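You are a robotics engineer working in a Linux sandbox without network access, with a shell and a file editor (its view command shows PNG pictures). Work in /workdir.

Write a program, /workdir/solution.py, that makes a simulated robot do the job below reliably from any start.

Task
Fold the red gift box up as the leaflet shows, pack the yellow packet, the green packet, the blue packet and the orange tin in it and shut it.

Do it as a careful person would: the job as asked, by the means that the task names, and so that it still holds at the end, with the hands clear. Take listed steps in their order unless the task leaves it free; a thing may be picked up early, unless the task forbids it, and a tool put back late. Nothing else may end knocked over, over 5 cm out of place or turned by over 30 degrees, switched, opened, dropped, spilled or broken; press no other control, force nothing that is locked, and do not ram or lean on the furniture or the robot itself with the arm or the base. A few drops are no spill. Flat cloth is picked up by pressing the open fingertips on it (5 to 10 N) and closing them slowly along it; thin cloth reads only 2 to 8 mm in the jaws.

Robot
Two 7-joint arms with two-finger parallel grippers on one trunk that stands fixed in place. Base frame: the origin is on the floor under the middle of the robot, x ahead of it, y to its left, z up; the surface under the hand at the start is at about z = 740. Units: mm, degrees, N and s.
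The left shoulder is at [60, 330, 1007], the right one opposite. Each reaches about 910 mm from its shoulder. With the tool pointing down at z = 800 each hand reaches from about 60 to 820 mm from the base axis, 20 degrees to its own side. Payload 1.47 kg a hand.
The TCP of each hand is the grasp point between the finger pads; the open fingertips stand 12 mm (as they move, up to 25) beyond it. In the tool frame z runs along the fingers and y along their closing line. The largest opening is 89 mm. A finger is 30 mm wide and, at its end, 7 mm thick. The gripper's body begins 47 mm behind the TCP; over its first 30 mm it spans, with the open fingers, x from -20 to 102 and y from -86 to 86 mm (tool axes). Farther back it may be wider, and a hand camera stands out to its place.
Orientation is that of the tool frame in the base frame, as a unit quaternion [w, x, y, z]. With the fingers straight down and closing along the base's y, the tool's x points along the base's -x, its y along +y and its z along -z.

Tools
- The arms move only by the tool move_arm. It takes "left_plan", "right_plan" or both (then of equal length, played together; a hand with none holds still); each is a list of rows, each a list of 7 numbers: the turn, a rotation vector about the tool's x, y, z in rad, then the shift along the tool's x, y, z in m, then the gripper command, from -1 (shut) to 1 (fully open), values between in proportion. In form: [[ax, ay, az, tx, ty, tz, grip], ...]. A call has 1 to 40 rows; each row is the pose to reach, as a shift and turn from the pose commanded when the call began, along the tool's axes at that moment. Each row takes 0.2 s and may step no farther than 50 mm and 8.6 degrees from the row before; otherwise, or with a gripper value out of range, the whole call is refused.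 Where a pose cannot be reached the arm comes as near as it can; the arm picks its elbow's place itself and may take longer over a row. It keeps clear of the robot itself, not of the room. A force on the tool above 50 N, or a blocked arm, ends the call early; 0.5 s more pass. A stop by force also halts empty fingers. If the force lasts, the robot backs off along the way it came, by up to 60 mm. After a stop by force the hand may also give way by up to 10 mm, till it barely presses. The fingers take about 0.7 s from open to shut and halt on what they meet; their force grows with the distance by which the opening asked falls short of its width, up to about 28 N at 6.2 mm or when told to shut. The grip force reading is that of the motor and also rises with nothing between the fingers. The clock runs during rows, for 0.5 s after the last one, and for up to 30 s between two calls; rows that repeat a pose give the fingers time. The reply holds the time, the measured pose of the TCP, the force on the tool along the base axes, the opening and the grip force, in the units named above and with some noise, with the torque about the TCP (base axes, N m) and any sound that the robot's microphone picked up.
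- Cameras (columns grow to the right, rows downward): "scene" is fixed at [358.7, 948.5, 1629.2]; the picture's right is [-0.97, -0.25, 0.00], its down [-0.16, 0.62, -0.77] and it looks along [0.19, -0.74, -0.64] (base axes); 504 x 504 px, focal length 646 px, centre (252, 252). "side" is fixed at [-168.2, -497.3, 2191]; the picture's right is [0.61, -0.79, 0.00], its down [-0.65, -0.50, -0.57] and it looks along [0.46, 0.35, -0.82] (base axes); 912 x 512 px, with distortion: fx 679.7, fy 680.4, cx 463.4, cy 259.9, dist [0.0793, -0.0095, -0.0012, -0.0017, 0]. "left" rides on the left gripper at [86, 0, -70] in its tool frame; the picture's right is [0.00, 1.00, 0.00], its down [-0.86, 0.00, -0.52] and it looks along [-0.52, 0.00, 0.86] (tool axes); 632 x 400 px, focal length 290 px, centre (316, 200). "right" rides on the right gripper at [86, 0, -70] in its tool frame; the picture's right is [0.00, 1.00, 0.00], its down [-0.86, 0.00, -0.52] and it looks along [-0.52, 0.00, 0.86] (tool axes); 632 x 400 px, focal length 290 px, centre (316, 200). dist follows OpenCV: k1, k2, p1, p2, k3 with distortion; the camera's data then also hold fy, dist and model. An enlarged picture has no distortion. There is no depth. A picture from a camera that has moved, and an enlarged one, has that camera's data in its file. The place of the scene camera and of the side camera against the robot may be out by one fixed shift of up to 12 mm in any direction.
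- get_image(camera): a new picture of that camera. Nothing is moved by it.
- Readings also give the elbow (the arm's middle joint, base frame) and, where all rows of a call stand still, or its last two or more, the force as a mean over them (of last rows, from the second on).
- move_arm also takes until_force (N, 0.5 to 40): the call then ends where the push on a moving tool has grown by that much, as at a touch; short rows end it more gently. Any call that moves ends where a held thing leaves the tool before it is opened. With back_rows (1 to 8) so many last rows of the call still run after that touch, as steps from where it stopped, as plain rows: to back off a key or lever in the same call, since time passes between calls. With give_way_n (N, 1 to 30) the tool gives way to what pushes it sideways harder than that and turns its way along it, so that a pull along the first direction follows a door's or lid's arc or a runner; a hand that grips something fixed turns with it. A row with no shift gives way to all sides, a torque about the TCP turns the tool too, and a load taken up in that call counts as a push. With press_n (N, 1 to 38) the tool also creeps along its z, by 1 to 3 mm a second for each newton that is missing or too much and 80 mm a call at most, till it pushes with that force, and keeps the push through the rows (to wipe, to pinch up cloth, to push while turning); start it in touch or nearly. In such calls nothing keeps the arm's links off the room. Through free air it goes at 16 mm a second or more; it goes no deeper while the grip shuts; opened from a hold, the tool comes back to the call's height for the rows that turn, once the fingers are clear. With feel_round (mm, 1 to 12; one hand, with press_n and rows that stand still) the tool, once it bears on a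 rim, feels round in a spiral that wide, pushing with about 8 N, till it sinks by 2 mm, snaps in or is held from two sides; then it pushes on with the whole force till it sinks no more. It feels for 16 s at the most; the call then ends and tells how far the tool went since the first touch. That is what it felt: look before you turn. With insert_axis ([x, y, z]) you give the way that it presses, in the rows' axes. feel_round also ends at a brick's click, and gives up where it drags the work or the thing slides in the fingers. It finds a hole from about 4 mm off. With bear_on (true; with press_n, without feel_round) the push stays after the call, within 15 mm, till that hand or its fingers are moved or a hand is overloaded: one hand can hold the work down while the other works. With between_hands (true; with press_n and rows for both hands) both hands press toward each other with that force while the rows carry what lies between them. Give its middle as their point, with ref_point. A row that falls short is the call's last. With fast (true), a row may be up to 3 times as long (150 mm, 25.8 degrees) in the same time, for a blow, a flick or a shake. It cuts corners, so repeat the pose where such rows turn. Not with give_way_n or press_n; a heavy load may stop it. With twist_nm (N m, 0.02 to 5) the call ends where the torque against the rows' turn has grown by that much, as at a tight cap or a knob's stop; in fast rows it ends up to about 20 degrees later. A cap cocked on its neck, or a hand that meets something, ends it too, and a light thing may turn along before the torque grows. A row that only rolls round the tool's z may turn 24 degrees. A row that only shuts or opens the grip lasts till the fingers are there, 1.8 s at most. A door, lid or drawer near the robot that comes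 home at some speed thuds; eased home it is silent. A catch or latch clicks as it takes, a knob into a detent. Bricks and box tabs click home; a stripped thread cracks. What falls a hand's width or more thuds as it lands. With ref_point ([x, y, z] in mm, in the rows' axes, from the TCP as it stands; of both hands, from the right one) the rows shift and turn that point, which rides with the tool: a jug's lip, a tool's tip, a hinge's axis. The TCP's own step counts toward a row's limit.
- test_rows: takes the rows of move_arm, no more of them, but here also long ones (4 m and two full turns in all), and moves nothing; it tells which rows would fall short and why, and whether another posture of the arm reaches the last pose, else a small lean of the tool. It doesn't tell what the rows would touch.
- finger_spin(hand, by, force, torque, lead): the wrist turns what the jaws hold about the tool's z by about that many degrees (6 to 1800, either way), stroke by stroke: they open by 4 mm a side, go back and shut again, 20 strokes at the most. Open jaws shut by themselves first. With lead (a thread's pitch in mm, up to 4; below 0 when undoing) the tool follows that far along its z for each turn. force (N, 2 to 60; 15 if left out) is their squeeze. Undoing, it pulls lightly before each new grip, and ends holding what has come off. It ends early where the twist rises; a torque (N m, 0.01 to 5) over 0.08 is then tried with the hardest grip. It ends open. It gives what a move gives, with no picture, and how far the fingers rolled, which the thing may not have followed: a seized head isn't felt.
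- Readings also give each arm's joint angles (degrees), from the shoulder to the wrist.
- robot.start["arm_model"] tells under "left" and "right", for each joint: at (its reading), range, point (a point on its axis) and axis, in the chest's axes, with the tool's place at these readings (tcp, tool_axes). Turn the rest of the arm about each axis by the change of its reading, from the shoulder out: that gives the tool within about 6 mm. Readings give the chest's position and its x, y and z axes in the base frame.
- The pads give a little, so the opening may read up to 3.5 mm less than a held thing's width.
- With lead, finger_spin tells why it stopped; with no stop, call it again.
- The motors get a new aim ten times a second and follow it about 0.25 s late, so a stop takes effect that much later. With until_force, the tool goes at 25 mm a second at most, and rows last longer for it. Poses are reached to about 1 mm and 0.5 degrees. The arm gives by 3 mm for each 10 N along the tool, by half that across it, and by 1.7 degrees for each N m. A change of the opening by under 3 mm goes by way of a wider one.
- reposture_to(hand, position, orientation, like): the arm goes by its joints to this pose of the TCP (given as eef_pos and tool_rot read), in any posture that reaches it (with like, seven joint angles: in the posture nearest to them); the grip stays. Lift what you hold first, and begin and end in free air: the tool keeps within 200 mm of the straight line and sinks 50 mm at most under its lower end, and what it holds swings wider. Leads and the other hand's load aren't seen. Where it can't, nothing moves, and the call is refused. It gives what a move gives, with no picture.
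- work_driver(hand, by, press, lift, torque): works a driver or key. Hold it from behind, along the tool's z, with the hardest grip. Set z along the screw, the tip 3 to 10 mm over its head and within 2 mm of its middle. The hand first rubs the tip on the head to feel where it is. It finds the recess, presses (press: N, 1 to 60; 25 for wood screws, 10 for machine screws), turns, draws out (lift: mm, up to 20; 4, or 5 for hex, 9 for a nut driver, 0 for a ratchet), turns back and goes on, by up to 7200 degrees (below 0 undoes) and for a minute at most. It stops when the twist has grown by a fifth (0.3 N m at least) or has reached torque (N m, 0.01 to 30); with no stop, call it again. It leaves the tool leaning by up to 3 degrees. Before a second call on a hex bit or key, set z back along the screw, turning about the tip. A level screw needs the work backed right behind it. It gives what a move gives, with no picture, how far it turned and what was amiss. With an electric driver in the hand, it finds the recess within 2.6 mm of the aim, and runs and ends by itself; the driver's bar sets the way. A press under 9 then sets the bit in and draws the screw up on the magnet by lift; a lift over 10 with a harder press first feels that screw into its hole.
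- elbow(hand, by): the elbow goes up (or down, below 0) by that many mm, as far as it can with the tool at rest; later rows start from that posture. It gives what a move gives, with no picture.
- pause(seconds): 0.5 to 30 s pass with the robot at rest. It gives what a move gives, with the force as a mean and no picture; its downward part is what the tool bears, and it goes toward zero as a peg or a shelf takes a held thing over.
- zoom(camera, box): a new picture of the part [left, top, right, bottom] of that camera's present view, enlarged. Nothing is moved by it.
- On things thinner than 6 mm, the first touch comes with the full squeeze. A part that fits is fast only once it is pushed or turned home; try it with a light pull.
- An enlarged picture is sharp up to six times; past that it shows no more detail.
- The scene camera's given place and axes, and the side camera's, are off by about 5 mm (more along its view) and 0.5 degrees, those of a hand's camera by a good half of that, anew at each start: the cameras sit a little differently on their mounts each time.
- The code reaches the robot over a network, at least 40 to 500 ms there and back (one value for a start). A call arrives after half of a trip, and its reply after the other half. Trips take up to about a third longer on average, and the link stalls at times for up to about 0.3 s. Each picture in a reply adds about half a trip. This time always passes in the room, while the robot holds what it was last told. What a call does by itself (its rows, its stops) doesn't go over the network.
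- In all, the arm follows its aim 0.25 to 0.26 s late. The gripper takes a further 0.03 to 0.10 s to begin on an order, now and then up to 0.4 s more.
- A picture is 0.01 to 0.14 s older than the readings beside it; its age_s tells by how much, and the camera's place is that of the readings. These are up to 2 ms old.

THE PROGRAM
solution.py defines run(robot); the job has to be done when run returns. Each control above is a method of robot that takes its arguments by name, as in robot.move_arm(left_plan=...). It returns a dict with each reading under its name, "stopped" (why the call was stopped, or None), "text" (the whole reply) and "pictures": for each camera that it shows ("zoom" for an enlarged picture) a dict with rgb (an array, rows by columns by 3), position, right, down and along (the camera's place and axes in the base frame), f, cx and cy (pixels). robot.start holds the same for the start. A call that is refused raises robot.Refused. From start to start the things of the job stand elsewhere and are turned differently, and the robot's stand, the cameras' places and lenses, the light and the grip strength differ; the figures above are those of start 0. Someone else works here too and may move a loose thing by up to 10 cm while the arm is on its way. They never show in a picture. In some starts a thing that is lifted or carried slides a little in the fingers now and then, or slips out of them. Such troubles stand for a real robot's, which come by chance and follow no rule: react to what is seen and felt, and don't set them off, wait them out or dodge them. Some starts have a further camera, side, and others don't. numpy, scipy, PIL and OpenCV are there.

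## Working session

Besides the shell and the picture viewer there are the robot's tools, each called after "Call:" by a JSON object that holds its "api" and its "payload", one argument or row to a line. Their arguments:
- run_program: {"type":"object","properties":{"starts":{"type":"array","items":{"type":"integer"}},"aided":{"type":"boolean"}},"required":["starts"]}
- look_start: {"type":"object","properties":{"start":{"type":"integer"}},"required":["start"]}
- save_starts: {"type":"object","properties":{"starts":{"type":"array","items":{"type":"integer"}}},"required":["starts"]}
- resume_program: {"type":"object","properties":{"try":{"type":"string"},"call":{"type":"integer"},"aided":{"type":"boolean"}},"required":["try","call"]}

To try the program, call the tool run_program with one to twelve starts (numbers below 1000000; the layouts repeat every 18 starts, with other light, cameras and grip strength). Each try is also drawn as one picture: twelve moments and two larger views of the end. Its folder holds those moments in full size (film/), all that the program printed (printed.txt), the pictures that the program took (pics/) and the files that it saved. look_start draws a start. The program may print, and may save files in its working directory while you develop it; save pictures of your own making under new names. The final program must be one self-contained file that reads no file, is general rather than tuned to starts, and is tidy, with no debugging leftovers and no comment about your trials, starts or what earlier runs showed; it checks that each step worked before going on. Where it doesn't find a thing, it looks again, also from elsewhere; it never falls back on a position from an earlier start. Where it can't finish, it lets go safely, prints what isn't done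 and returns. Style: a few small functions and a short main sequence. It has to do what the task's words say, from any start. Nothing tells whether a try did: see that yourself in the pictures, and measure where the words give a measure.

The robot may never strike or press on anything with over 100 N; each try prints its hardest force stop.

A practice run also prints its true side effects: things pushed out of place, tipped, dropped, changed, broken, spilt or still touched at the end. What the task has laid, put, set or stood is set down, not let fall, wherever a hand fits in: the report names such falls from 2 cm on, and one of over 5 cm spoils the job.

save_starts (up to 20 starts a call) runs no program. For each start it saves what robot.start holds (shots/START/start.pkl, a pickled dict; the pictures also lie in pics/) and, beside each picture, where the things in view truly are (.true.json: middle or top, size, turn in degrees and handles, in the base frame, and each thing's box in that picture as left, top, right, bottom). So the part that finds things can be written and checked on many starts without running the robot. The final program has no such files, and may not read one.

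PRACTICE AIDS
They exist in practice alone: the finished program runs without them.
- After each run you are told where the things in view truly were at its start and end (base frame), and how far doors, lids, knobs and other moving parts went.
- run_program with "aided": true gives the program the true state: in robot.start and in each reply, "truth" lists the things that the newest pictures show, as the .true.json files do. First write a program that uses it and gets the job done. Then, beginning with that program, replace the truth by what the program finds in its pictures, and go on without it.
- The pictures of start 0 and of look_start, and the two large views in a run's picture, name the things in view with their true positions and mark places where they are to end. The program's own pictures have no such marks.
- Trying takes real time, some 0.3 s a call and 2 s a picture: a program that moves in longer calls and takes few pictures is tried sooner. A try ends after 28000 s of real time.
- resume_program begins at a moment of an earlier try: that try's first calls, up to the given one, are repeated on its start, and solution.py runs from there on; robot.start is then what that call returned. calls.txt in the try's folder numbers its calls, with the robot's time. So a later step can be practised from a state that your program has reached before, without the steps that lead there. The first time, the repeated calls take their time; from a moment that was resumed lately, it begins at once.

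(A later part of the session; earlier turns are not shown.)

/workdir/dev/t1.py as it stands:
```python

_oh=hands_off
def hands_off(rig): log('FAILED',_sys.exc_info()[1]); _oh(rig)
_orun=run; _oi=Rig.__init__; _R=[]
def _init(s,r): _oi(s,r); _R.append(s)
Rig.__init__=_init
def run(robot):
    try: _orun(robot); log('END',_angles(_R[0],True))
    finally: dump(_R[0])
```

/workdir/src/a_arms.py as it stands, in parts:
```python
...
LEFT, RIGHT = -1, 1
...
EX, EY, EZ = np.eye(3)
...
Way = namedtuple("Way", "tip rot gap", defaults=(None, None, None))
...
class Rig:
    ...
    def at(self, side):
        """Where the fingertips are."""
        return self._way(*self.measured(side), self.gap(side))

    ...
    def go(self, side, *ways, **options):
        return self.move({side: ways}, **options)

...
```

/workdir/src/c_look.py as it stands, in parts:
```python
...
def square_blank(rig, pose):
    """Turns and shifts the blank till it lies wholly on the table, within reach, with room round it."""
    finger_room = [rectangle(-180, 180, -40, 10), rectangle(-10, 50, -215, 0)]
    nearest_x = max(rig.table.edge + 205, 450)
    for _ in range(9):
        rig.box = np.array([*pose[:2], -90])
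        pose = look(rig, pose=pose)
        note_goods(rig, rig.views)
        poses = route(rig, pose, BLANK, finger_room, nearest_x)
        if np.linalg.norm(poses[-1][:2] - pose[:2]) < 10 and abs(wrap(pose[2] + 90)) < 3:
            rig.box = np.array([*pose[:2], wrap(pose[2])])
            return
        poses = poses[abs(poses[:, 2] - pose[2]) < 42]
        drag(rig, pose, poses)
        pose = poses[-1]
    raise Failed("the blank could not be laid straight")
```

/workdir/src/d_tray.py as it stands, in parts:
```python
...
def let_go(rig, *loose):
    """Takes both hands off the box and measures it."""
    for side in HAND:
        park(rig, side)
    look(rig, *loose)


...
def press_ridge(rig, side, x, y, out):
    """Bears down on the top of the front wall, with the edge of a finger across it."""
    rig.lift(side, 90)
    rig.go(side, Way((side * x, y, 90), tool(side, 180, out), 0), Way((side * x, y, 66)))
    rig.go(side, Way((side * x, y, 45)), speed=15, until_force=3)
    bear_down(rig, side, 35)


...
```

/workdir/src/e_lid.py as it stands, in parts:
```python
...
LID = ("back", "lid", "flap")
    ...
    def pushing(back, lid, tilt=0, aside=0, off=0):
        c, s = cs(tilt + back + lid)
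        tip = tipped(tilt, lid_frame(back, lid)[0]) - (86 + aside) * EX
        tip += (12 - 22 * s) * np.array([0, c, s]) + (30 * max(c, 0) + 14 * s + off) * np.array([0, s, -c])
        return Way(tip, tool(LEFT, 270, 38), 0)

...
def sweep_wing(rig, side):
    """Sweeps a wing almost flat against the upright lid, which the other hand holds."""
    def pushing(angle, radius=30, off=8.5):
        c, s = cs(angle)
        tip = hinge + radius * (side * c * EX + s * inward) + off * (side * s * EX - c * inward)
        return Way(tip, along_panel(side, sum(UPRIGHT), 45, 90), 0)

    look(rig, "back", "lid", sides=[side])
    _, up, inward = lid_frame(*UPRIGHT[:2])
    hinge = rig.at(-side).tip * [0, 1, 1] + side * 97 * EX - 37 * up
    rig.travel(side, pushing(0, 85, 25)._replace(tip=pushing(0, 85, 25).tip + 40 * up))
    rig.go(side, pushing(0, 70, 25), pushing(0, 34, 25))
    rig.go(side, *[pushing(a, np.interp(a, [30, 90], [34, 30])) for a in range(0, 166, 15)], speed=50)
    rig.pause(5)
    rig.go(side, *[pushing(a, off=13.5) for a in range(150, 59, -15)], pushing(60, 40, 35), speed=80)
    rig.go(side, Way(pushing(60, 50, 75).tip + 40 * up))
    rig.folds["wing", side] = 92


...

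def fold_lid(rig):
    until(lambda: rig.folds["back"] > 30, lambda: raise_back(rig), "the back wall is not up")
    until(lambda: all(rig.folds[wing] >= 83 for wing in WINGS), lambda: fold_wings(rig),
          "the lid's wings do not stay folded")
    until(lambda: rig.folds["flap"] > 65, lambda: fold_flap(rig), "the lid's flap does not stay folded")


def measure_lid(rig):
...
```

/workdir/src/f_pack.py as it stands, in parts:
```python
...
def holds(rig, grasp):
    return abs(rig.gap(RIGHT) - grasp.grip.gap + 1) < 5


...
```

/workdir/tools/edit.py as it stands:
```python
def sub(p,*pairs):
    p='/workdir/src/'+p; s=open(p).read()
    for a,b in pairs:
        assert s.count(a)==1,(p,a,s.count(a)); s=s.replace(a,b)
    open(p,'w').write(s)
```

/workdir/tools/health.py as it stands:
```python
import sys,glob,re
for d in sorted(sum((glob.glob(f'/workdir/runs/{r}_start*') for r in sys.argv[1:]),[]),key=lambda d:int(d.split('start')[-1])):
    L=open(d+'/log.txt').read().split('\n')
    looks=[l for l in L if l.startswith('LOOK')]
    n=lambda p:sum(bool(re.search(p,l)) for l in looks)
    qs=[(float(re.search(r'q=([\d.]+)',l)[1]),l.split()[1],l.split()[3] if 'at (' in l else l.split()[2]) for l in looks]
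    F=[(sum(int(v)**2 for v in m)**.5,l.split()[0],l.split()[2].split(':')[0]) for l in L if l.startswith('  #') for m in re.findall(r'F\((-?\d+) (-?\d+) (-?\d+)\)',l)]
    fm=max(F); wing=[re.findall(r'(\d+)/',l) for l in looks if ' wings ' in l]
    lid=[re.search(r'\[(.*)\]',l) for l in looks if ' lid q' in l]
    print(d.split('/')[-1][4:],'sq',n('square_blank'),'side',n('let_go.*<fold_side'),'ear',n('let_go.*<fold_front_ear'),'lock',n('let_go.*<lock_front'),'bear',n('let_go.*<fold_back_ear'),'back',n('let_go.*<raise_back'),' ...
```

```bash
cd /workdir/tools && python - <<'E'
from edit import sub
sub('e_lid.py',
('''    """Sweeps a wing almost flat against the upright lid, which the other hand holds."""''',
 '''    """Sweeps a wing almost flat against the upright lid, which the other hand holds.
    The finger's corner stays far out on the wing, so that the push does not twist the lid in that hand."""'''),
('''    rig.go(side, pushing(0, 70, 25), pushing(0, 34, 25))
    rig.go(side, *[pushing(a, np.interp(a, [30, 90], [34, 30])) for a in range(0, 166, 15)], speed=50)''',
 '''    rig.go(side, pushing(0, 70, 25), pushing(0, 46, 25))
    rig.go(side, *[pushing(a, np.interp(a, [0, 90, 120], [46, 24, 30])) for a in range(0, 166, 15)], speed=50)'''),
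('''def fold_lid(rig):
''','''def firm_wall(rig):
    """Pinching works the double wall loose, so it is pressed home once more."""
    press_ridge(rig, LEFT, 0, -65.5, 0)
    rig.go(LEFT, *[Way(rig.at(LEFT).tip + h * EZ) for h in (0, 25)], speed=40)
    let_go(rig, *LID)


def fold_lid(rig):
'''),
('''"the lid's flap does not stay folded")
''','''"the lid's flap does not stay folded")
    firm_wall(rig)
'''))
sub('c_look.py',('for _ in range(9):','for _ in range(12):'))
E
cd .. && tools/build.sh dev/trace.py dev/t1.py
```

```text
(no output)
```

Call:
{"api": "run_program", "payload": {
  "starts": [18,24,26],
  "aided": true
}}

```text
start 18: the program ran to its end; ended at 844 s after 385 calls; force stops 0; side effects: none; picture: runs/072_start18/film.png
truly, at the start (base frame, mm): red gift box middle [554.0, 146.0, 741.0], turned -91.0 degrees; yellow packet middle [700.0, -90.0, 749.0], turned -161.0 degrees; red gift box inside top [556.0, 146.0, 743.0], turned -91.0 degrees; green packet middle [490.0, -92.0, 749.0], turned -72.0 degrees; blue packet middle [393.0, -120.0, 749.0], turned 62.0 degrees; orange tin middle [686.0, -182.0, 749.0], turned 95.0 degrees; herb basket middle [519.0, -275.0, 767.0], turned 90.0 degrees; riser stem middle [634.0, -285.0, 822.0], turned 90.0 degrees; spreader disc middle [414.0, -280.0, 748.0], turned 90.0 degrees; red tea plaque middle [384.0, -390.0, 766.0], turned -90.0 degrees; red gift box wall top middle [433.0, 148.0, 741.0], turned to -0.0 degrees (shut 90.0, open 0.0); red gift box front wall middle [460.0, 147.0, 741.0], turned to -0.0 degrees (shut 90.0, open 0.0); red gift box inner wall middle [405.0, 148.0, 741.0], turned to -0.0 degrees (shut 90.0, open 0.0); red gift box right front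 ear middle [457.0, 21.0, 741.0], turned to -0.0 degrees (shut 90.0, open 0.0); red gift box right side middle [552.0, 20.0, 741.0], turned to 0.0 degrees (shut 90.0, open 0.0); brass gourd urn middle [536.0, -481.0, 814.0], turned -90.0 degrees
truly, at the end (base frame, mm): red gift box middle [413.0, 119.0, 741.0], turned -90.0 degrees; yellow packet middle [448.0, 119.0, 752.0], turned 90.0 degrees; red gift box inside top [415.0, 119.0, 743.0], turned -90.0 degrees; green packet middle [413.0, 183.0, 752.0], turned -2.0 degrees; blue packet middle [416.0, 54.0, 752.0], turned 1.0 degrees; orange tin middle [392.0, 119.0, 752.0], turned -22.0 degrees; red gift box left lid wing middle [418.0, 216.0, 772.0], turned to 89.5 degrees (shut 90.0, open 0.0); red gift box right lid wing middle [417.0, 22.0, 772.0], turned to 89.4 degrees (shut 90.0, open 0.0); red gift box left side middle [414.0, 221.0, 766.0], turned to 89.5 degrees (shut 90.0, open 0.0); red gift box right side middle [413.0, 17.0, 766.0], turned to 89.5 degrees (shut 90.0, open 0.0); red gift box left back ear middle [479.0, 193.0, 766.0], turned to 89.4 degrees (shut 90.0, open 0.0); red gift box left front ear middle [348.0, 192.0, 766.0], turned to 89.6 degrees (shut 90.0, open 0.0); red gift box right front ear middle [347.0, 47.0, 766.0], turned to 89.6 degrees (shut 90.0, open 0.0); red gift box right back ear middle [479.0, 44.0, 766.0], turned to 89.4 degrees (shut 90.0, open 0.0); red gift box lid middle [420.0, 119.0, 791.0], turned to 92.4 degrees (shut 90.0, open 0.0); red gift box wall top middle [347.0, 119.0, 790.0], turned to 91.2 degrees (shut 90.0, open 0.0)
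truly, parts that move: red gift box wall top turns from 90 (shut) to 0 (open) degrees: -0 at the start, -0.1 to 97.8 on the way, 91.2 at the end; red gift box front wall turns from 90 (shut) to 0 (open) degrees: -0 at the start, -0.1 to 90.6 on the way, 89.4 at the end; red gift box inner wall turns from 90 (shut) to 0 (open) degrees: -0 at the start, -0 to 109.8 on the way, 88 at the end; red gift box right front ear turns from 90 (shut) to 0 (open) degrees: -0 at the start, -0.7 to 145.7 on the way, 89.6 at the end; red gift box right side turns from 90 (shut) to 0 (open) degrees: 0 at the start, 0 to 134.5 on the way, 89.5 at the end; red gift box left front ear turns from 90 (shut) to 0 (open) degrees: -0 at the start, -1.5 to 146.2 on the way, 89.6 at the end; red gift box left side turns from 90 (shut) to 0 (open) degrees: 0 at the start, 0 to 135 on the way, 89.5 at the end; red gift box left back ear turns from 90 (shut) to 0 (open) degrees: 0 at the start, -1.5 to 150.1 on the way, 89.4 at the end

start 24: the program ran to its end; ended at 818 s after 385 calls; force stops 0; side effects: none; picture: runs/072_start24/film.png
truly, at the start (base frame, mm): red gift box middle [467.0, 225.0, 741.0], turned -85.0 degrees; yellow packet middle [383.0, -18.0, 749.0], turned 157.0 degrees; red gift box inside top [468.0, 226.0, 743.0], turned -85.0 degrees; green packet middle [509.0, 8.0, 749.0], turned 54.0 degrees; blue packet middle [634.0, 36.0, 749.0], turned -66.0 degrees; orange tin middle [734.0, 31.0, 749.0], turned -49.0 degrees; spreader disc middle [414.0, -130.0, 748.0], turned 90.0 degrees; red tea plaque middle [384.0, -240.0, 766.0], turned -90.0 degrees; herb basket middle [519.0, -125.0, 767.0], turned 90.0 degrees; red gift box left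 front ear middle [361.0, 343.0, 741.0], turned to -0.0 degrees (shut 90.0, open 0.0); red gift box front wall middle [373.0, 217.0, 741.0], turned to -0.0 degrees (shut 90.0, open 0.0); red gift box wall top middle [346.0, 215.0, 741.0], turned to -0.0 degrees (shut 90.0, open 0.0); red gift box inner wall middle [318.0, 212.0, 741.0], turned to -0.0 degrees (shut 90.0, open 0.0); red gift box left side middle [456.0, 351.0, 741.0], turned to 0.0 degrees (shut 90.0, open 0.0); red gift box right front ear middle [383.0, 92.0, 741.0], turned to -0.0 degrees (shut 90.0, open 0.0); riser stem middle [634.0, -135.0, 822.0], turned 90.0 degrees
truly, at the end (base frame, mm): red gift box middle [421.0, 230.0, 741.0], turned -90.0 degrees; yellow packet middle [457.0, 229.0, 752.0], turned -91.0 degrees; red gift box inside top [422.0, 230.0, 743.0], turned -90.0 degrees; green packet middle [421.0, 293.0, 752.0], turned 179.0 degrees; blue packet middle [420.0, 167.0, 752.0], turned 2.0 degrees; orange tin middle [401.0, 231.0, 752.0], turned 55.0 degrees; red gift box left lid wing middle [425.0, 327.0, 772.0], turned to 91.9 degrees (shut 90.0, open 0.0); red gift box right lid wing middle [424.0, 134.0, 772.0], turned to 92.6 degrees (shut 90.0, open 0.0); red gift box left side middle [421.0, 332.0, 766.0], turned to 89.5 degrees (shut 90.0, open 0.0); red gift box right side middle [420.0, 129.0, 766.0], turned to 89.5 degrees (shut 90.0, open 0.0); red gift box left back ear middle [487.0, 304.0, 766.0], turned to 89.4 degrees (shut 90.0, open 0.0); red gift box right front ear middle [354.0, 158.0, 766.0], turned to 89.6 degrees (shut 90.0, open 0.0); red gift box left front ear middle [355.0, 303.0, 766.0], turned to 89.6 degrees (shut 90.0, open 0.0); red gift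 box right back ear middle [486.0, 156.0, 766.0], turned to 89.4 degrees (shut 90.0, open 0.0); red gift box lid middle [428.0, 230.0, 791.0], turned to 92.3 degrees (shut 90.0, open 0.0); red gift box wall top middle [355.0, 231.0, 791.0], turned to 89.3 degrees (shut 90.0, open 0.0)
truly, parts that move: red gift box left front ear turns from 90 (shut) to 0 (open) degrees: -0 at the start, -2.3 to 145 on the way, 89.6 at the end; red gift box front wall turns from 90 (shut) to 0 (open) degrees: -0 at the start, -0.1 to 90.8 on the way, 89.4 at the end; red gift box wall top turns from 90 (shut) to 0 (open) degrees: -0 at the start, -0 to 93.3 on the way, 89.3 at the end; red gift box inner wall turns from 90 (shut) to 0 (open) degrees: -0 at the start, -0 to 122.5 on the way, 89.9 at the end; red gift box left side turns from 90 (shut) to 0 (open) degrees: 0 at the start, 0 to 135.5 on the way, 89.5 at the end; red gift box right front ear turns from 90 (shut) to 0 (open) degrees: -0 at the start, -3 to 146 on the way, 89.6 at the end; red gift box back wall turns from 90 (shut) to 0 (open) degrees: -0 at the start, -1.3 to 70.7 on the way, 12.6 at the end; red gift box left back ear turns from 90 (shut) to 0 (open) degrees: 0 at the start, -2.3 to 147.9 on the way, 89.4 at the end

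start 26: the program ran to its end; ended at 805 s after 385 calls; force stops 0; side effects: none; picture: runs/072_start26/film.png
truly, at the start (base frame, mm): red gift box middle [462.0, 118.0, 741.0], turned -96.0 degrees; yellow packet middle [314.0, -86.0, 749.0], turned 163.0 degrees; red gift box inside top [464.0, 118.0, 743.0], turned -96.0 degrees; green packet middle [419.0, -70.0, 749.0], turned -40.0 degrees; blue packet middle [511.0, -208.0, 749.0], turned 35.0 degrees; orange tin middle [646.0, -178.0, 749.0], turned -159.0 degrees; red gift box front wall middle [369.0, 129.0, 741.0], turned to -0.0 degrees (shut 90.0, open 0.0); herb basket middle [419.0, -275.0, 767.0], turned 90.0 degrees; red gift box left side middle [476.0, 244.0, 741.0], turned to 0.0 degrees (shut 90.0, open 0.0); red gift box wall top middle [341.0, 132.0, 741.0], turned to -0.0 degrees (shut 90.0, open 0.0); red gift box left front ear middle [382.0, 254.0, 741.0], turned to -0.0 degrees (shut 90.0, open 0.0); riser stem middle [534.0, -285.0, 822.0], turned 90.0 degrees; red gift box inner wall middle [314.0, 135.0, 741.0], turned to -0.0 degrees (shut 90.0, open 0.0); red gift box back wall middle [556.0, 108.0, 741.0], turned to -0.0 degrees (shut 90.0, open 0.0); red gift box left back ear middle [569.0, 233.0, 741.0], turned to 0.0 degrees (shut 90.0, open 0.0); red gift box right side middle [449.0, -7.0, 741.0], turned to 0.0 degrees (shut 90.0, open 0.0)
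truly, at the end (base frame, mm): red gift box middle [419.0, 122.0, 741.0], turned -89.0 degrees; yellow packet middle [458.0, 123.0, 752.0], turned 91.0 degrees; red gift box inside top [421.0, 122.0, 743.0], turned -89.0 degrees; green packet middle [419.0, 187.0, 752.0], turned 0.0 degrees; blue packet middle [421.0, 58.0, 752.0], turned 1.0 degrees; orange tin middle [399.0, 122.0, 752.0], turned 141.0 degrees; red gift box left lid wing middle [422.0, 219.0, 772.0], turned to 90.1 degrees (shut 90.0, open 0.0); red gift box right lid wing middle [424.0, 26.0, 772.0], turned to 92.4 degrees (shut 90.0, open 0.0); red gift box left side middle [418.0, 224.0, 766.0], turned to 89.5 degrees (shut 90.0, open 0.0); red gift box right side middle [420.0, 21.0, 766.0], turned to 89.5 degrees (shut 90.0, open 0.0); red gift box left front ear middle [352.0, 194.0, 766.0], turned to 89.6 degrees (shut 90.0, open 0.0); red gift box left back ear middle [484.0, 197.0, 766.0], turned to 89.4 degrees (shut 90.0, open 0.0); red gift box right back ear middle [486.0, 49.0, 766.0], turned to 89.4 degrees (shut 90.0, open 0.0); red gift box right front ear middle [354.0, 49.0, 766.0], turned to 89.6 degrees (shut 90.0, open 0.0); red gift box lid middle [426.0, 123.0, 791.0], turned to 92.5 degrees (shut 90.0, open 0.0); red gift box wall top middle [353.0, 122.0, 790.0], turned to 91.4 degrees (shut 90.0, open 0.0)
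truly, parts that move: red gift box front wall turns from 90 (shut) to 0 (open) degrees: -0 at the start, -0.2 to 90.6 on the way, 89.4 at the end; red gift box left side turns from 90 (shut) to 0 (open) degrees: 0 at the start, 0 to 134.8 on the way, 89.5 at the end; red gift box wall top turns from 90 (shut) to 0 (open) degrees: -0 at the start, -0 to 97.4 on the way, 91.4 at the end; red gift box left front ear turns from 90 (shut) to 0 (open) degrees: -0 at the start, -1.1 to 146.8 on the way, 89.6 at the end; red gift box inner wall turns from 90 (shut) to 0 (open) degrees: -0 at the start, -0 to 108.8 on the way, 87.8 at the end; red gift box back wall turns from 90 (shut) to 0 (open) degrees: -0 at the start, -1.6 to 71.2 on the way, 13.4 at the end; red gift box left back ear turns from 90 (shut) to 0 (open) degrees: 0 at the start, -1.1 to 151.5 on the way, 89.4 at the end; red gift box right side turns from 90 (shut) to 0 (open) degrees: 0 at the start, 0 to 135.6 on the way, 89.5 at the end
```

```bash
cd /workdir && python tools/health.py 072; tools/lk 072 'FAIL|END|!!' 150; for s in 18 24 26; do grep -E 'sweep_wing:99[89]|firm_wall' runs/072_start$s/log.txt | sed -E 's/^ *//; s/:[0-9]+<[a-z_]+//' | cut -c1-140; done
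```

```text
start18 sq 2 side 2 ear 2 lock 1 bear 2 back 1 wings 89/90 flap 1 plans 4 lid 86.7+92.6 minq 0.9 fold_flap:1043<fold_lid F39 bear_down
start24 sq 2 side 2 ear 2 lock 1 bear 2 back 1 wings 91/93 flap 1 plans 4 lid 87.3+100.9 minq 0.85 hold_floor:675<lock_front F39 bear_down
start26 sq 2 side 2 ear 2 lock 1 bear 2 back 1 wings 91/91 flap 1 plans 4 lid 87.4+91.8 minq 0.81 fold_wings:1015<fold_lid F40 press_ridge
== 072_start18
!! #133 bear_down:664<press_ridge heard: click, click
END LFE=90 RS=90 WT=91 RFE=90 LS=90 LBE=89 LLW=90 RBE=89 RLW=89 L=92
== 072_start24
!! #135 seat_tabs:837<lock_front heard: click, click
END WT=89 LFE=90 LS=90 LBE=89 L=92 LLW=92 RBE=89 RLW=93 RS=90 RFE=90
== 072_start26
!! #123 squeeze_walls:814<lock_front stopped in row 5 (right hand): the held thing left the tool; the commanded pose is now the measured one
!! #124 squeeze_walls:814<lock_front stopped in row 2 (right hand): the held thing left the tool; the commanded pose is now the measured one
!! #132 press_ridge:827<seat_tabs heard: click, click
END LFE=90 LS=90 RS=90 RFE=90 RBE=89 WT=91 LBE=89 LLW=90 L=92 RLW=92
#221 t483 sweep_wing l(-46 85 154)F(-5 2 0)g3 r(72 66 114)F(3 -2 0)g0 RLW=152 box (-3.6 2.3 2.2) 
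#237 t524 sweep_wing l(-73 66 116)F(-4 -3 0)g0 r(48 86 154)F(4 2 2)g3 BW=67 LLW=152 L=25 box (2.2 2.8 -1.4) 
#278 t619 press_ridge l(-0 -66 66)F(-0 0 -1)g0  box (-0.7 0.5 -0.0) 
#279 t621 press_ridge l(0 -65 52)F(-1 -0 1)g0  box (-0.7 0.5 -0.0) touch
#283 t627 firm_wall l(-6 -72 79)F(-1 -0 -0)g0 BW=12 box (-4.8 -5.5 -0.0) 
LOOK #287 t630 let_go at (411 117 -90) q=0.94 err (-0.3 0.9 0.4) back wall=13/12 lid=11/13 lid flap=78/79 | LFE=90 IW=88 RS=89 WT=91 RFE=90 
#221 t465 sweep_wing l(-45 83 155)F(-4 3 0)g3 r(71 65 115)F(4 -3 0)g0 RLW=157 box (-1.4 1.5 1.3) 
#237 t504 sweep_wing l(-73 67 115)F(-4 -2 1)g0 r(44 87 153)F(4 3 -0)g3 BW=67 L=24 LLW=156 box (1.2 2.7 -0.7) 
#278 t595 press_ridge l(-1 -67 64)F(1 0 1)g0  box (-0.1 0.0 -0.2) 
#279 t597 press_ridge l(1 -65 53)F(1 -1 2)g0  box (-0.1 0.0 -0.2) touch
#283 t603 firm_wall l(-2 -72 79)F(0 0 0)g0 BW=13 box (-4.0 -8.0 -0.2) 
LOOK #287 t606 let_go at (419 230 -91) q=0.95 err (0.6 0.3 0.1) back wall=13/13 lid=12/13 lid flap=78/78 | WT=90 LFE=90 IW=90 LS=89 LBE=85 L
#221 t460 sweep_wing l(-45 85 155)F(-5 3 -1)g3 r(71 65 115)F(3 -3 -0)g0 RLW=156 box (-2.3 4.1 0.6) 
#237 t499 sweep_wing l(-73 66 117)F(-5 -3 0)g0 r(45 86 154)F(5 2 1)g3 LLW=153 BW=69 L=23 box (1.5 4.5 -1.6) 
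#278 t590 press_ridge l(0 -65 66)F(-0 0 -1)g0  box (0.4 -0.4 0.5) 
#279 t592 press_ridge l(1 -65 52)F(0 -1 -0)g0  box (0.4 -0.4 0.5) touch
#283 t599 firm_wall l(-6 -72 79)F(-0 0 -1)g0 BW=13 box (-5.7 -8.4 0.5) 
LOOK #287 t602 let_go at (418 121 -89) q=0.98 err (1.0 -0.9 0.4) back wall=14/13 lid=12/13 lid flap=78/78 | LFE=90 LS=89 RS=89 RFE=90 RBE=87
```

```bash
cd /workdir && tools/seg 072_start26 274 284 150; tools/seg 072_start24 279 284 150;  grep -E 'shut_lid' runs/072_start26/log.txt | sed -E 's/^ *//; s/:[0-9]+<[a-z_]+//' | cut -c1-150
```

```text
#274 park:468 r(64 -68 121)F(-0 0 0)g36 BW=16 box (-1.0 -0.3 -0.0) 
LOOK #277 let_go:685 at (425 114 -89) q=0.96 err (0.4 -0.4 0.5) back wall=17/16 lid=13/13 lid flap=78/78 | LFE=90 LS=89 RS=89 RFE=90 RBE=87 WT=88 IW=9
#278 press_ridge:826 l(0 -65 66)F(-0 0 -1)g0  box (0.4 -0.4 0.5) 
#279 press_ridge:827 l(1 -65 52)F(0 -1 -0)g0  box (0.4 -0.4 0.5) touch
#280 bear_down:664 l(1 -63 52)F(-6 -3 18)g0  box (0.4 -0.4 0.5) 
#281 bear_down:664 l(1 -63 51)F(-2 -8 37)g0 WT=91 IW=88 box (0.4 -0.4 0.5) 
#282 bear_down:664 l(1 -64 51)F(-3 -0 36)g0  box (0.4 -0.4 0.5) 
#283 firm_wall:1058 l(-6 -72 79)F(-0 0 -1)g0 BW=13 box (-5.7 -8.4 0.5) 
#284 park:468 l(-6 -73 120)F(-1 -0 -0)g0  box (-5.7 -8.4 0.5) 
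#279 press_ridge:827 l(1 -65 53)F(1 -1 2)g0  box (-0.1 0.0 -0.2) touch
#280 bear_down:664 l(1 -63 52)F(-4 -5 19)g0  box (-0.1 0.0 -0.2) 
#281 bear_down:664 l(1 -63 51)F(-0 -7 34)g0 WT=90 IW=91 box (-0.1 0.0 -0.2) 
#282 bear_down:664 l(1 -63 51)F(-3 0 35)g0  box (-0.1 0.0 -0.2) 
#283 firm_wall:1058 l(-2 -72 79)F(0 0 0)g0 BW=13 box (-4.0 -8.0 -0.2) 
#284 park:468 l(-2 -72 122)F(0 -1 -1)g0  box (-4.0 -8.0 -0.2) 
#363 t746 shut_lid r(181 1 200)F(0 0 0)g0  box (0.6 0.0 0.4) 
#365 t752 shut_lid r(45 -74 59)F(-0 -1 -0)g0  box (0.6 0.0 0.4) 
#366 t754 shut_lid r(45 -73 50)F(0 -1 0)g0  box (0.6 0.0 0.4) touch
#367 t756 shut_lid r(43 -72 49)F(5 -2 20)g0  box (-0.4 1.0 -0.6) 
#369 t760 shut_lid l(-50 257 50)F(-1 1 1)g0 r(43 -72 49)F(6 -2 20)g0  box (-0.4 1.0 -0.6) 
#370 t767 shut_lid l(-50 -17 113)F(0 1 0)g0 r(42 -72 49)F(5 -3 19)g0 L=58 box (-0.4 1.0 -0.6) 
#371 t769 shut_lid r(42 -73 51)F(2 -4 16)g0 LF=93 box (-0.4 1.0 -0.6) 
#372 t772 shut_lid l(-50 -32 80)F(-0 1 2)g0 r(42 -73 51)F(3 -3 17)g0 L=76 LF=100 box (-0.4 1.0 -0.6) 
#373 t774 shut_lid r(45 -73 91)F(0 0 -0)g0 LF=97 box (-0.4 1.0 0.4) 
#374 t777 shut_lid l(-50 -36 50)F(-1 -1 4)g0 LBE=90 L=93 LF=88 box (-0.4 1.0 0.4) 
#376 t782 shut_lid l(-50 -37 61)F(1 1 1)g0  box (-0.4 1.0 0.4) 
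#377 t783 shut_lid l(-50 -86 150)F(-1 1 0)g0  box (-0.4 1.0 0.4) 
#378 t784 shut_lid r(46 -73 110)F(0 0 -0)g0  box (-0.4 1.0 0.4) 
```

Call:
{"api": "run_program", "payload": {
  "starts": [36,37,38,39,40,41,42,43,44,45,46,47]
}}

```text
start 36: the program ran to its end; ended at 818 s after 393 calls; force stops 0; side effects: none; picture: runs/073_start36/film.png
truly, at the start (base frame, mm): red gift box middle [554.0, 146.0, 741.0], turned -91.0 degrees; yellow packet middle [700.0, -90.0, 749.0], turned -161.0 degrees; red gift box inside top [556.0, 146.0, 743.0], turned -91.0 degrees; green packet middle [490.0, -92.0, 749.0], turned -72.0 degrees; blue packet middle [393.0, -120.0, 749.0], turned 62.0 degrees; orange tin middle [686.0, -182.0, 749.0], turned 95.0 degrees; red gift box left side middle [556.0, 272.0, 741.0], turned to 0.0 degrees (shut 90.0, open 0.0); red gift box left back ear middle [649.0, 270.0, 741.0], turned to 0.0 degrees (shut 90.0, open 0.0); herb basket middle [519.0, -275.0, 767.0], turned 90.0 degrees; spreader disc middle [414.0, -280.0, 748.0], turned 90.0 degrees; red gift box left front ear middle [461.0, 273.0, 741.0], turned to -0.0 degrees (shut 90.0, open 0.0); red gift box back wall middle [648.0, 144.0, 741.0], turned to -0.0 degrees (shut 90.0, open 0.0); brown dosing spoon middle [734.0, 333.0, 774.0], turned 0.0 degrees; red gift box left lid wing middle [741.0, 258.0, 741.0], turned to 0.0 degrees (shut 90.0, open 0.0); red dosing spoon middle [734.0, 388.0, 774.0], turned 0.0 degrees; red gift box front wall middle [460.0, 147.0, 741.0], turned to -0.0 degrees (shut 90.0, open 0.0)
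truly, at the end (base frame, mm): red gift box middle [423.0, 124.0, 741.0], turned -89.0 degrees; yellow packet middle [455.0, 125.0, 752.0], turned 92.0 degrees; red gift box inside top [425.0, 124.0, 743.0], turned -89.0 degrees; green packet middle [422.0, 186.0, 752.0], turned 1.0 degrees; blue packet middle [428.0, 63.0, 752.0], turned -178.0 degrees; orange tin middle [401.0, 123.0, 752.0], turned -4.0 degrees; red gift box left lid wing middle [425.0, 222.0, 772.0], turned to 88.3 degrees (shut 90.0, open 0.0); red gift box right lid wing middle [430.0, 27.0, 772.0], turned to 90.8 degrees (shut 90.0, open 0.0); red gift box left side middle [421.0, 226.0, 766.0], turned to 89.5 degrees (shut 90.0, open 0.0); red gift box right side middle [426.0, 22.0, 766.0], turned to 89.5 degrees (shut 90.0, open 0.0); red gift box left front ear middle [356.0, 195.0, 766.0], turned to 89.6 degrees (shut 90.0, open 0.0); red gift box left back ear middle [488.0, 200.0, 766.0], turned to 89.4 degrees (shut 90.0, open 0.0); red gift box right back ear middle [491.0, 51.0, 766.0], turned to 89.4 degrees (shut 90.0, open 0.0); red gift box right front ear middle [359.0, 50.0, 766.0], turned to 89.6 degrees (shut 90.0, open 0.0); red gift box lid middle [431.0, 124.0, 790.0], turned to 92.7 degrees (shut 90.0, open 0.0); red gift box wall top middle [357.0, 123.0, 790.0], turned to 91.2 degrees (shut 90.0, open 0.0)
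truly, parts that move: red gift box left side turns from 90 (shut) to 0 (open) degrees: 0 at the start, 0 to 135 on the way, 89.5 at the end; red gift box left back ear turns from 90 (shut) to 0 (open) degrees: 0 at the start, -1.3 to 151 on the way, 89.4 at the end; red gift box left front ear turns from 90 (shut) to 0 (open) degrees: -0 at the start, -1.4 to 148 on the way, 89.6 at the end; red gift box back wall turns from 90 (shut) to 0 (open) degrees: -0 at the start, -1.6 to 71.4 on the way, 14.5 at the end; red gift box left lid wing turns from 90 (shut) to 0 (open) degrees: 0 at the start, -0.1 to 151.4 on the way, 88.3 at the end; red gift box front wall turns from 90 (shut) to 0 (open) degrees: -0 at the start, -0.2 to 90.6 on the way, 89.4 at the end; red gift box right front ear turns from 90 (shut) to 0 (open) degrees: -0 at the start, -1.9 to 146.6 on the way, 89.6 at the end; red gift box inner wall turns from 90 (shut) to 0 (open) degrees: -0 at the start, -0 to 109.4 on the way, 88 at the end

start 37: the program ran to its end; ended at 954 s after 398 calls; force stops 1, the hardest at 60 N; side effects: none; picture: runs/073_start37/film.png
truly, at the start (base frame, mm): red gift box middle [545.0, 239.0, 741.0], turned -79.0 degrees; yellow packet middle [440.0, 5.0, 749.0], turned -23.0 degrees; red gift box inside top [547.0, 239.0, 743.0], turned -79.0 degrees; green packet middle [526.0, 14.0, 749.0], turned -80.0 degrees; blue packet middle [667.0, -24.0, 749.0], turned -27.0 degrees; orange tin middle [799.0, 19.0, 749.0], turned -82.0 degrees; spreader disc middle [464.0, -130.0, 748.0], turned 90.0 degrees; herb basket middle [569.0, -125.0, 767.0], turned 90.0 degrees; red tea plaque middle [434.0, -240.0, 766.0], turned -90.0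 degrees; red gift box right front ear middle [477.0, 96.0, 741.0], turned to -0.0 degrees (shut 90.0, open 0.0); riser stem middle [684.0, -135.0, 822.0], turned 90.0 degrees; red gift box right side middle [570.0, 115.0, 741.0], turned to 0.0 degrees (shut 90.0, open 0.0); red gift box inner wall middle [399.0, 209.0, 741.0], turned to -0.0 degrees (shut 90.0, open 0.0); red gift box wall top middle [426.0, 215.0, 741.0], turned to -0.0 degrees (shut 90.0, open 0.0); red gift box front wall middle [453.0, 220.0, 741.0], turned to -0.0 degrees (shut 90.0, open 0.0); red gift box left front ear middle [428.0, 343.0, 741.0], turned to -0.0 degrees (shut 90.0, open 0.0)
truly, at the end (base frame, mm): red gift box middle [449.0, 218.0, 741.0], turned -89.0 degrees; yellow packet middle [489.0, 218.0, 752.0], turned -91.0 degrees; red gift box inside top [451.0, 218.0, 743.0], turned -89.0 degrees; green packet middle [450.0, 278.0, 752.0], turned 2.0 degrees; blue packet middle [453.0, 153.0, 752.0], turned 2.0 degrees; orange tin middle [431.0, 218.0, 752.0], turned 52.0 degrees; red gift box left lid wing middle [451.0, 315.0, 772.0], turned to 90.2 degrees (shut 90.0, open 0.0); red gift box right lid wing middle [455.0, 123.0, 772.0], turned to 93.1 degrees (shut 90.0, open 0.0); red gift box left side middle [447.0, 320.0, 766.0], turned to 89.5 degrees (shut 90.0, open 0.0); red gift box right side middle [451.0, 117.0, 766.0], turned to 89.5 degrees (shut 90.0, open 0.0); red gift box left back ear middle [513.0, 294.0, 766.0], turned to 89.4 degrees (shut 90.0, open 0.0); red gift box left front ear middle [382.0, 289.0, 766.0], turned to 89.6 degrees (shut 90.0, open 0.0); red gift box right front ear middle [385.0, 145.0, 766.0], turned to 89.6 degrees (shut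 90.0, open 0.0); red gift box right back ear middle [517.0, 146.0, 766.0], turned to 89.4 degrees (shut 90.0, open 0.0); red gift box lid middle [456.0, 219.0, 790.0], turned to 92.8 degrees (shut 90.0, open 0.0); red gift box wall top middle [383.0, 217.0, 790.0], turned to 90.9 degrees (shut 90.0, open 0.0)
truly, parts that move: red gift box right front ear turns from 90 (shut) to 0 (open) degrees: -0 at the start, -0.1 to 146.6 on the way, 89.6 at the end; red gift box right side turns from 90 (shut) to 0 (open) degrees: 0 at the start, 0 to 134.2 on the way, 89.5 at the end; red gift box inner wall turns from 90 (shut) to 0 (open) degrees: -0 at the start, -0 to 108.8 on the way, 88.3 at the end; red gift box wall top turns from 90 (shut) to 0 (open) degrees: -0 at the start, -0 to 97.5 on the way, 90.9 at the end; red gift box front wall turns from 90 (shut) to 0 (open) degrees: -0 at the start, -0.1 to 90.6 on the way, 89.4 at the end; red gift box left front ear turns from 90 (shut) to 0 (open) degrees: -0 at the start, -1.5 to 146 on the way, 89.6 at the end; red gift box left side turns from 90 (shut) to 0 (open) degrees: 0 at the start, 0 to 135 on the way, 89.5 at the end; red gift box back wall turns from 90 (shut) to 0 (open) degrees: -0 at the start, -1.5 to 71.4 on the way, 12.7 at the end

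start 38: the program ran to its end; ended at 887 s after 407 calls; force stops 0; side effects: none; picture: runs/073_start38/film.png
truly, at the start (base frame, mm): red gift box middle [432.0, 28.0, 741.0], turned -12.0 degrees; yellow packet middle [390.0, -224.0, 749.0], turned -88.0 degrees; red gift box inside top [432.0, 30.0, 743.0], turned -12.0 degrees; green packet middle [532.0, -227.0, 749.0], turned -60.0 degrees; blue packet middle [652.0, -226.0, 749.0], turned -25.0 degrees; orange tin middle [664.0, -83.0, 749.0], turned 107.0 degrees; herb basket middle [469.0, -325.0, 767.0], turned 90.0 degrees; red gift box right lid wing middle [582.0, 186.0, 741.0], turned to 0.0 degrees (shut 90.0, open 0.0); brown dosing spoon middle [684.0, 283.0, 774.0], turned 0.0 degrees; riser stem middle [584.0, -335.0, 822.0], turned 90.0 degrees; spreader disc middle [364.0, -330.0, 748.0], turned 90.0 degrees; red gift box right back ear middle [574.0, 94.0, 741.0], turned to 0.0 degrees (shut 90.0, open 0.0); red dosing spoon middle [684.0, 338.0, 774.0], turned 0.0 degrees; red gift box lid middle [468.0, 207.0, 741.0], turned to -0.0 degrees (shut 90.0, open 0.0); red tea plaque middle [334.0, -440.0, 766.0], turned -90.0 degrees; red gift box lid flap middle [485.0, 289.0, 741.0], turned to 0.0 degrees (shut 90.0, open 0.0)
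truly, at the end (base frame, mm): red gift box middle [422.0, 98.0, 741.0], turned -88.0 degrees; yellow packet middle [460.0, 98.0, 752.0], turned 92.0 degrees; red gift box inside top [424.0, 98.0, 743.0], turned -88.0 degrees; green packet middle [422.0, 163.0, 752.0], turned -1.0 degrees; blue packet middle [426.0, 30.0, 752.0], turned 4.0 degrees; orange tin middle [404.0, 96.0, 752.0], turned -148.0 degrees; red gift box left lid wing middle [423.0, 194.0, 772.0], turned to 91.6 degrees (shut 90.0, open 0.0); red gift box right lid wing middle [429.0, 2.0, 772.0], turned to 95.2 degrees (shut 90.0, open 0.0); red gift box left side middle [419.0, 199.0, 766.0], turned to 89.5 degrees (shut 90.0, open 0.0); red gift box right side middle [425.0, -4.0, 766.0], turned to 89.5 degrees (shut 90.0, open 0.0); red gift box left back ear middle [486.0, 174.0, 766.0], turned to 89.4 degrees (shut 90.0, open 0.0); red gift box left front ear middle [354.0, 168.0, 766.0], turned to 89.6 degrees (shut 90.0, open 0.0); red gift box right front ear middle [358.0, 23.0, 766.0], turned to 89.6 degrees (shut 90.0, open 0.0); red gift box right back ear middle [490.0, 25.0, 766.0], turned to 89.4 degrees (shut 90.0, open 0.0); red gift box lid middle [429.0, 98.0, 791.0], turned to 92.3 degrees (shut 90.0, open 0.0); red gift box wall top middle [356.0, 95.0, 790.0], turned to 91.2 degrees (shut 90.0, open 0.0)
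truly, parts that move: red gift box right lid wing turns from 90 (shut) to 0 (open) degrees: 0 at the start, -0.1 to 163.3 on the way, 95.2 at the end; red gift box right back ear turns from 90 (shut) to 0 (open) degrees: 0 at the start, -1.5 to 150.4 on the way, 89.4 at the end; red gift box lid turns from 90 (shut) to 0 (open) degrees: -0 at the start, -0.5 to 92.5 on the way, 92.3 at the end; red gift box lid flap turns from 90 (shut) to 0 (open) degrees: 0 at the start, 0 to 135.1 on the way, 87.3 at the end; red gift box inner wall turns from 90 (shut) to 0 (open) degrees: -0 at the start, -0 to 109.5 on the way, 88 at the end; red gift box left lid wing turns from 90 (shut) to 0 (open) degrees: 0 at the start, -0.1 to 157.1 on the way, 91.6 at the end; red gift box wall top turns from 90 (shut) to 0 (open) degrees: -0 at the start, -0 to 97.5 on the way, 91.2 at the end; red gift box front wall turns from 90 (shut) to 0 (open) degrees: -0 at the start, -0.2 to 90.6 on the way, 89.4 at the end

start 39: the program ran to its end; ended at 847 s after 385 calls; force stops 0; side effects: none; picture: runs/073_start39/film.png
truly, at the start (base frame, mm): red gift box middle [555.0, 78.0, 741.0], turned -87.0 degrees; yellow packet middle [477.0, -179.0, 749.0], turned 141.0 degrees; red gift box inside top [556.0, 79.0, 743.0], turned -87.0 degrees; green packet middle [658.0, -131.0, 749.0], turned -136.0 degrees; blue packet middle [372.0, -101.0, 749.0], turned -69.0 degrees; orange tin middle [794.0, -156.0, 749.0], turned 172.0 degrees; spreader disc middle [414.0, -280.0, 748.0], turned 90.0 degrees; herb basket middle [519.0, -275.0, 767.0], turned 90.0 degrees; red tea plaque middle [384.0, -390.0, 766.0], turned -90.0 degrees; red gift box inner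 wall middle [406.0, 71.0, 741.0], turned to -0.0 degrees (shut 90.0, open 0.0); red gift box wall top middle [433.0, 72.0, 741.0], turned to -0.0 degrees (shut 90.0, open 0.0); red gift box front wall middle [461.0, 73.0, 741.0], turned to -0.0 degrees (shut 90.0, open 0.0); red gift box left front ear middle [453.0, 199.0, 741.0], turned to -0.0 degrees (shut 90.0, open 0.0); riser stem middle [634.0, -285.0, 822.0], turned 90.0 degrees; red gift box right front ear middle [466.0, -52.0, 741.0], turned to -0.0 degrees (shut 90.0, open 0.0); red gift box left side middle [548.0, 204.0, 741.0], turned to 0.0 degrees (shut 90.0, open 0.0)
truly, at the end (base frame, mm): red gift box middle [412.0, 111.0, 741.0], turned -89.0 degrees; yellow packet middle [449.0, 112.0, 752.0], turned -89.0 degrees; red gift box inside top [414.0, 111.0, 743.0], turned -89.0 degrees; green packet middle [412.0, 173.0, 752.0], turned -180.0 degrees; blue packet middle [413.0, 44.0, 752.0], turned 1.0 degrees; orange tin middle [393.0, 110.0, 752.0], turned -23.0 degrees; red gift box left lid wing middle [415.0, 209.0, 772.0], turned to 89.5 degrees (shut 90.0, open 0.0); red gift box right lid wing middle [418.0, 16.0, 772.0], turned to 95.0 degrees (shut 90.0, open 0.0); red gift box left side middle [411.0, 213.0, 766.0], turned to 89.5 degrees (shut 90.0, open 0.0); red gift box right side middle [413.0, 10.0, 766.0], turned to 89.5 degrees (shut 90.0, open 0.0); red gift box left front ear middle [345.0, 183.0, 766.0], turned to 89.6 degrees (shut 90.0, open 0.0); red gift box left back ear middle [477.0, 186.0, 766.0], turned to 89.4 degrees (shut 90.0, open 0.0); red gift box right front ear middle [347.0, 38.0, 766.0], turned to 89.6 degrees (shut 90.0, open 0.0); red gift box right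 back ear middle [479.0, 38.0, 766.0], turned to 89.4 degrees (shut 90.0, open 0.0); red gift box lid middle [419.0, 111.0, 791.0], turned to 92.5 degrees (shut 90.0, open 0.0); red gift box wall top middle [346.0, 111.0, 791.0], turned to 89.2 degrees (shut 90.0, open 0.0)
truly, parts that move: red gift box inner wall turns from 90 (shut) to 0 (open) degrees: -0 at the start, -0 to 123.1 on the way, 89.9 at the end; red gift box wall top turns from 90 (shut) to 0 (open) degrees: -0 at the start, -0.1 to 92.5 on the way, 89.2 at the end; red gift box front wall turns from 90 (shut) to 0 (open) degrees: -0 at the start, -0.1 to 90.8 on the way, 89.4 at the end; red gift box left front ear turns from 90 (shut) to 0 (open) degrees: -0 at the start, -1.2 to 149.4 on the way, 89.6 at the end; red gift box right front ear turns from 90 (shut) to 0 (open) degrees: -0 at the start, -2.4 to 146.6 on the way, 89.6 at the end; red gift box left side turns from 90 (shut) to 0 (open) degrees: 0 at the start, 0 to 134.9 on the way, 89.5 at the end; red gift box right side turns from 90 (shut) to 0 (open) degrees: 0 at the start, 0 to 135.6 on the way, 89.5 at the end; red gift box left back ear turns from 90 (shut) to 0 (open) degrees: 0 at the start, -1.2 to 153 on the way, 89.4 at the end

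start 40: the program ran to its end; ended at 825 s after 384 calls; force stops 0; side effects: none; picture: runs/073_start40/film.png
truly, at the start (base frame, mm): red gift box middle [481.0, 223.0, 741.0], turned -85.0 degrees; yellow packet middle [459.0, -12.0, 749.0], turned 104.0 degrees; red gift box inside top [483.0, 223.0, 743.0], turned -85.0 degrees; green packet middle [567.0, -30.0, 749.0], turned -92.0 degrees; blue packet middle [657.0, -52.0, 749.0], turned -76.0 degrees; orange tin middle [755.0, 28.0, 749.0], turned -158.0 degrees; spreader disc middle [464.0, -130.0, 748.0], turned 90.0 degrees; herb basket middle [569.0, -125.0, 767.0], turned 90.0 degrees; red tea plaque middle [434.0, -240.0, 766.0], turned -90.0 degrees; red gift box front wall middle [388.0, 215.0, 741.0], turned to -0.0 degrees (shut 90.0, open 0.0); red gift box wall top middle [360.0, 213.0, 741.0], turned to -0.0 degrees (shut 90.0, open 0.0); red gift box inner wall middle [333.0, 211.0, 741.0], turned to -0.0 degrees (shut 90.0, open 0.0); red gift box left front ear middle [377.0, 341.0, 741.0], turned to -0.0 degrees (shut 90.0, open 0.0); riser stem middle [684.0, -135.0, 822.0], turned 90.0 degrees; red gift box right front ear middle [397.0, 90.0, 741.0], turned to -0.0 degrees (shut 90.0, open 0.0); red gift box left side middle [471.0, 349.0, 741.0], turned to 0.0 degrees (shut 90.0, open 0.0)
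truly, at the end (base frame, mm): red gift box middle [454.0, 217.0, 741.0], turned -89.0 degrees; yellow packet middle [492.0, 216.0, 752.0], turned -89.0 degrees; red gift box inside top [456.0, 217.0, 743.0], turned -89.0 degrees; green packet middle [455.0, 284.0, 752.0], turned 2.0 degrees; blue packet middle [458.0, 152.0, 752.0], turned 3.0 degrees; orange tin middle [432.0, 216.0, 752.0], turned 172.0 degrees; red gift box left lid wing middle [456.0, 314.0, 772.0], turned to 90.7 degrees (shut 90.0, open 0.0); red gift box right lid wing middle [461.0, 121.0, 772.0], turned to 91.5 degrees (shut 90.0, open 0.0); red gift box left side middle [452.0, 319.0, 766.0], turned to 89.5 degrees (shut 90.0, open 0.0); red gift box right side middle [456.0, 116.0, 766.0], turned to 89.5 degrees (shut 90.0, open 0.0); red gift box left front ear middle [386.0, 288.0, 766.0], turned to 89.6 degrees (shut 90.0, open 0.0); red gift box left back ear middle [518.0, 293.0, 766.0], turned to 89.4 degrees (shut 90.0, open 0.0); red gift box right front ear middle [390.0, 143.0, 766.0], turned to 89.6 degrees (shut 90.0, open 0.0); red gift box right back ear middle [522.0, 145.0, 766.0], turned to 89.4 degrees (shut 90.0, open 0.0); red gift box lid middle [461.0, 217.0, 790.0], turned to 92.9 degrees (shut 90.0, open 0.0); red gift box wall top middle [388.0, 216.0, 791.0], turned to 89.2 degrees (shut 90.0, open 0.0)
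truly, parts that move: red gift box front wall turns from 90 (shut) to 0 (open) degrees: -0 at the start, -0.1 to 90.6 on the way, 89.4 at the end; red gift box wall top turns from 90 (shut) to 0 (open) degrees: -0 at the start, -0 to 92.8 on the way, 89.2 at the end; red gift box inner wall turns from 90 (shut) to 0 (open) degrees: -0 at the start, -0 to 119.4 on the way, 90 at the end; red gift box left front ear turns from 90 (shut) to 0 (open) degrees: -0 at the start, -3.5 to 145.5 on the way, 89.6 at the end; red gift box right front ear turns from 90 (shut) to 0 (open) degrees: -0 at the start, -0.7 to 144.7 on the way, 89.6 at the end; red gift box left side turns from 90 (shut) to 0 (open) degrees: 0 at the start, 0 to 136.2 on the way, 89.5 at the end; red gift box back wall turns from 90 (shut) to 0 (open) degrees: -0 at the start, -1.5 to 71 on the way, 10.9 at the end; red gift box left back ear turns from 90 (shut) to 0 (open) degrees: 0 at the start, -3.5 to 150.2 on the way, 89.4 at the end

start 41: the program ran to its end; ended at 876 s after 414 calls; force stops 0; side effects: none; picture: runs/073_start41/film.png
truly, at the start (base frame, mm): red gift box middle [522.0, 22.0, 741.0], turned -71.0 degrees; yellow packet middle [602.0, -251.0, 749.0], turned -153.0 degrees; red gift box inside top [524.0, 22.0, 743.0], turned -71.0 degrees; green packet middle [444.0, -214.0, 749.0], turned 119.0 degrees; blue packet middle [797.0, -242.0, 749.0], turned 29.0 degrees; orange tin middle [741.0, -157.0, 749.0], turned 169.0 degrees; red gift box left side middle [482.0, 141.0, 741.0], turned to 0.0 degrees (shut 90.0, open 0.0); red gift box left front ear middle [392.0, 111.0, 741.0], turned to -0.0 degrees (shut 90.0, open 0.0); red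 gift box left back ear middle [570.0, 171.0, 741.0], turned to 0.0 degrees (shut 90.0, open 0.0); red gift box front wall middle [433.0, -8.0, 741.0], turned to -0.0 degrees (shut 90.0, open 0.0); red gift box wall top middle [407.0, -17.0, 741.0], turned to -0.0 degrees (shut 90.0, open 0.0); red gift box inner wall middle [381.0, -26.0, 741.0], turned to -0.0 degrees (shut 90.0, open 0.0); red gift box back wall middle [611.0, 52.0, 741.0], turned to -0.0 degrees (shut 90.0, open 0.0); herb basket middle [519.0, -325.0, 767.0], turned 90.0 degrees; spreader disc middle [414.0, -330.0, 748.0], turned 90.0 degrees; red gift box left lid wing middle [660.0, 190.0, 741.0], turned to 0.0 degrees (shut 90.0, open 0.0)
truly, at the end (base frame, mm): red gift box middle [413.0, 105.0, 741.0], turned -89.0 degrees; yellow packet middle [450.0, 113.0, 752.0], turned 88.0 degrees; red gift box inside top [415.0, 105.0, 743.0], turned -89.0 degrees; green packet middle [413.0, 170.0, 752.0], turned -176.0 degrees; blue packet middle [412.0, 42.0, 752.0], turned 2.0 degrees; orange tin middle [394.0, 104.0, 752.0], turned -120.0 degrees; red gift box left lid wing middle [415.0, 202.0, 772.0], turned to 89.1 degrees (shut 90.0, open 0.0); red gift box right lid wing middle [419.0, 9.0, 772.0], turned to 93.6 degrees (shut 90.0, open 0.0); red gift box left side middle [411.0, 207.0, 766.0], turned to 89.5 degrees (shut 90.0, open 0.0); red gift box right side middle [415.0, 3.0, 766.0], turned to 89.5 degrees (shut 90.0, open 0.0); red gift box left front ear middle [346.0, 176.0, 766.0], turned to 89.6 degrees (shut 90.0, open 0.0); red gift box left back ear middle [478.0, 180.0, 766.0], turned to 89.4 degrees (shut 90.0, open 0.0); red gift box right back ear middle [480.0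, 32.0, 766.0], turned to 89.4 degrees (shut 90.0, open 0.0); red gift box right front ear middle [348.0, 31.0, 766.0], turned to 89.6 degrees (shut 90.0, open 0.0); red gift box lid middle [420.0, 105.0, 790.0], turned to 92.7 degrees (shut 90.0, open 0.0); red gift box wall top middle [347.0, 104.0, 790.0], turned to 91.2 degrees (shut 90.0, open 0.0)
truly, parts that move: red gift box left side turns from 90 (shut) to 0 (open) degrees: 0 at the start, 0 to 135.1 on the way, 89.5 at the end; red gift box left front ear turns from 90 (shut) to 0 (open) degrees: -0 at the start, -1.5 to 145.8 on the way, 89.6 at the end; red gift box left back ear turns from 90 (shut) to 0 (open) degrees: 0 at the start, -1.5 to 151.2 on the way, 89.4 at the end; red gift box front wall turns from 90 (shut) to 0 (open) degrees: -0 at the start, -0.1 to 90.6 on the way, 89.4 at the end; red gift box wall top turns from 90 (shut) to 0 (open) degrees: -0 at the start, -0.1 to 97.4 on the way, 91.2 at the end; red gift box inner wall turns from 90 (shut) to 0 (open) degrees: -0 at the start, -0 to 108.5 on the way, 88 at the end; red gift box back wall turns from 90 (shut) to 0 (open) degrees: -0 at the start, -1.6 to 70.8 on the way, 13.6 at the end; red gift box left lid wing turns from 90 (shut) to 0 (open) degrees: 0 at the start, -0.1 to 152.5 on the way, 89.1 at the end

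start 42: the program ran to its end; ended at 896 s after 383 calls; force stops 0; side effects: none; picture: runs/073_start42/film.png
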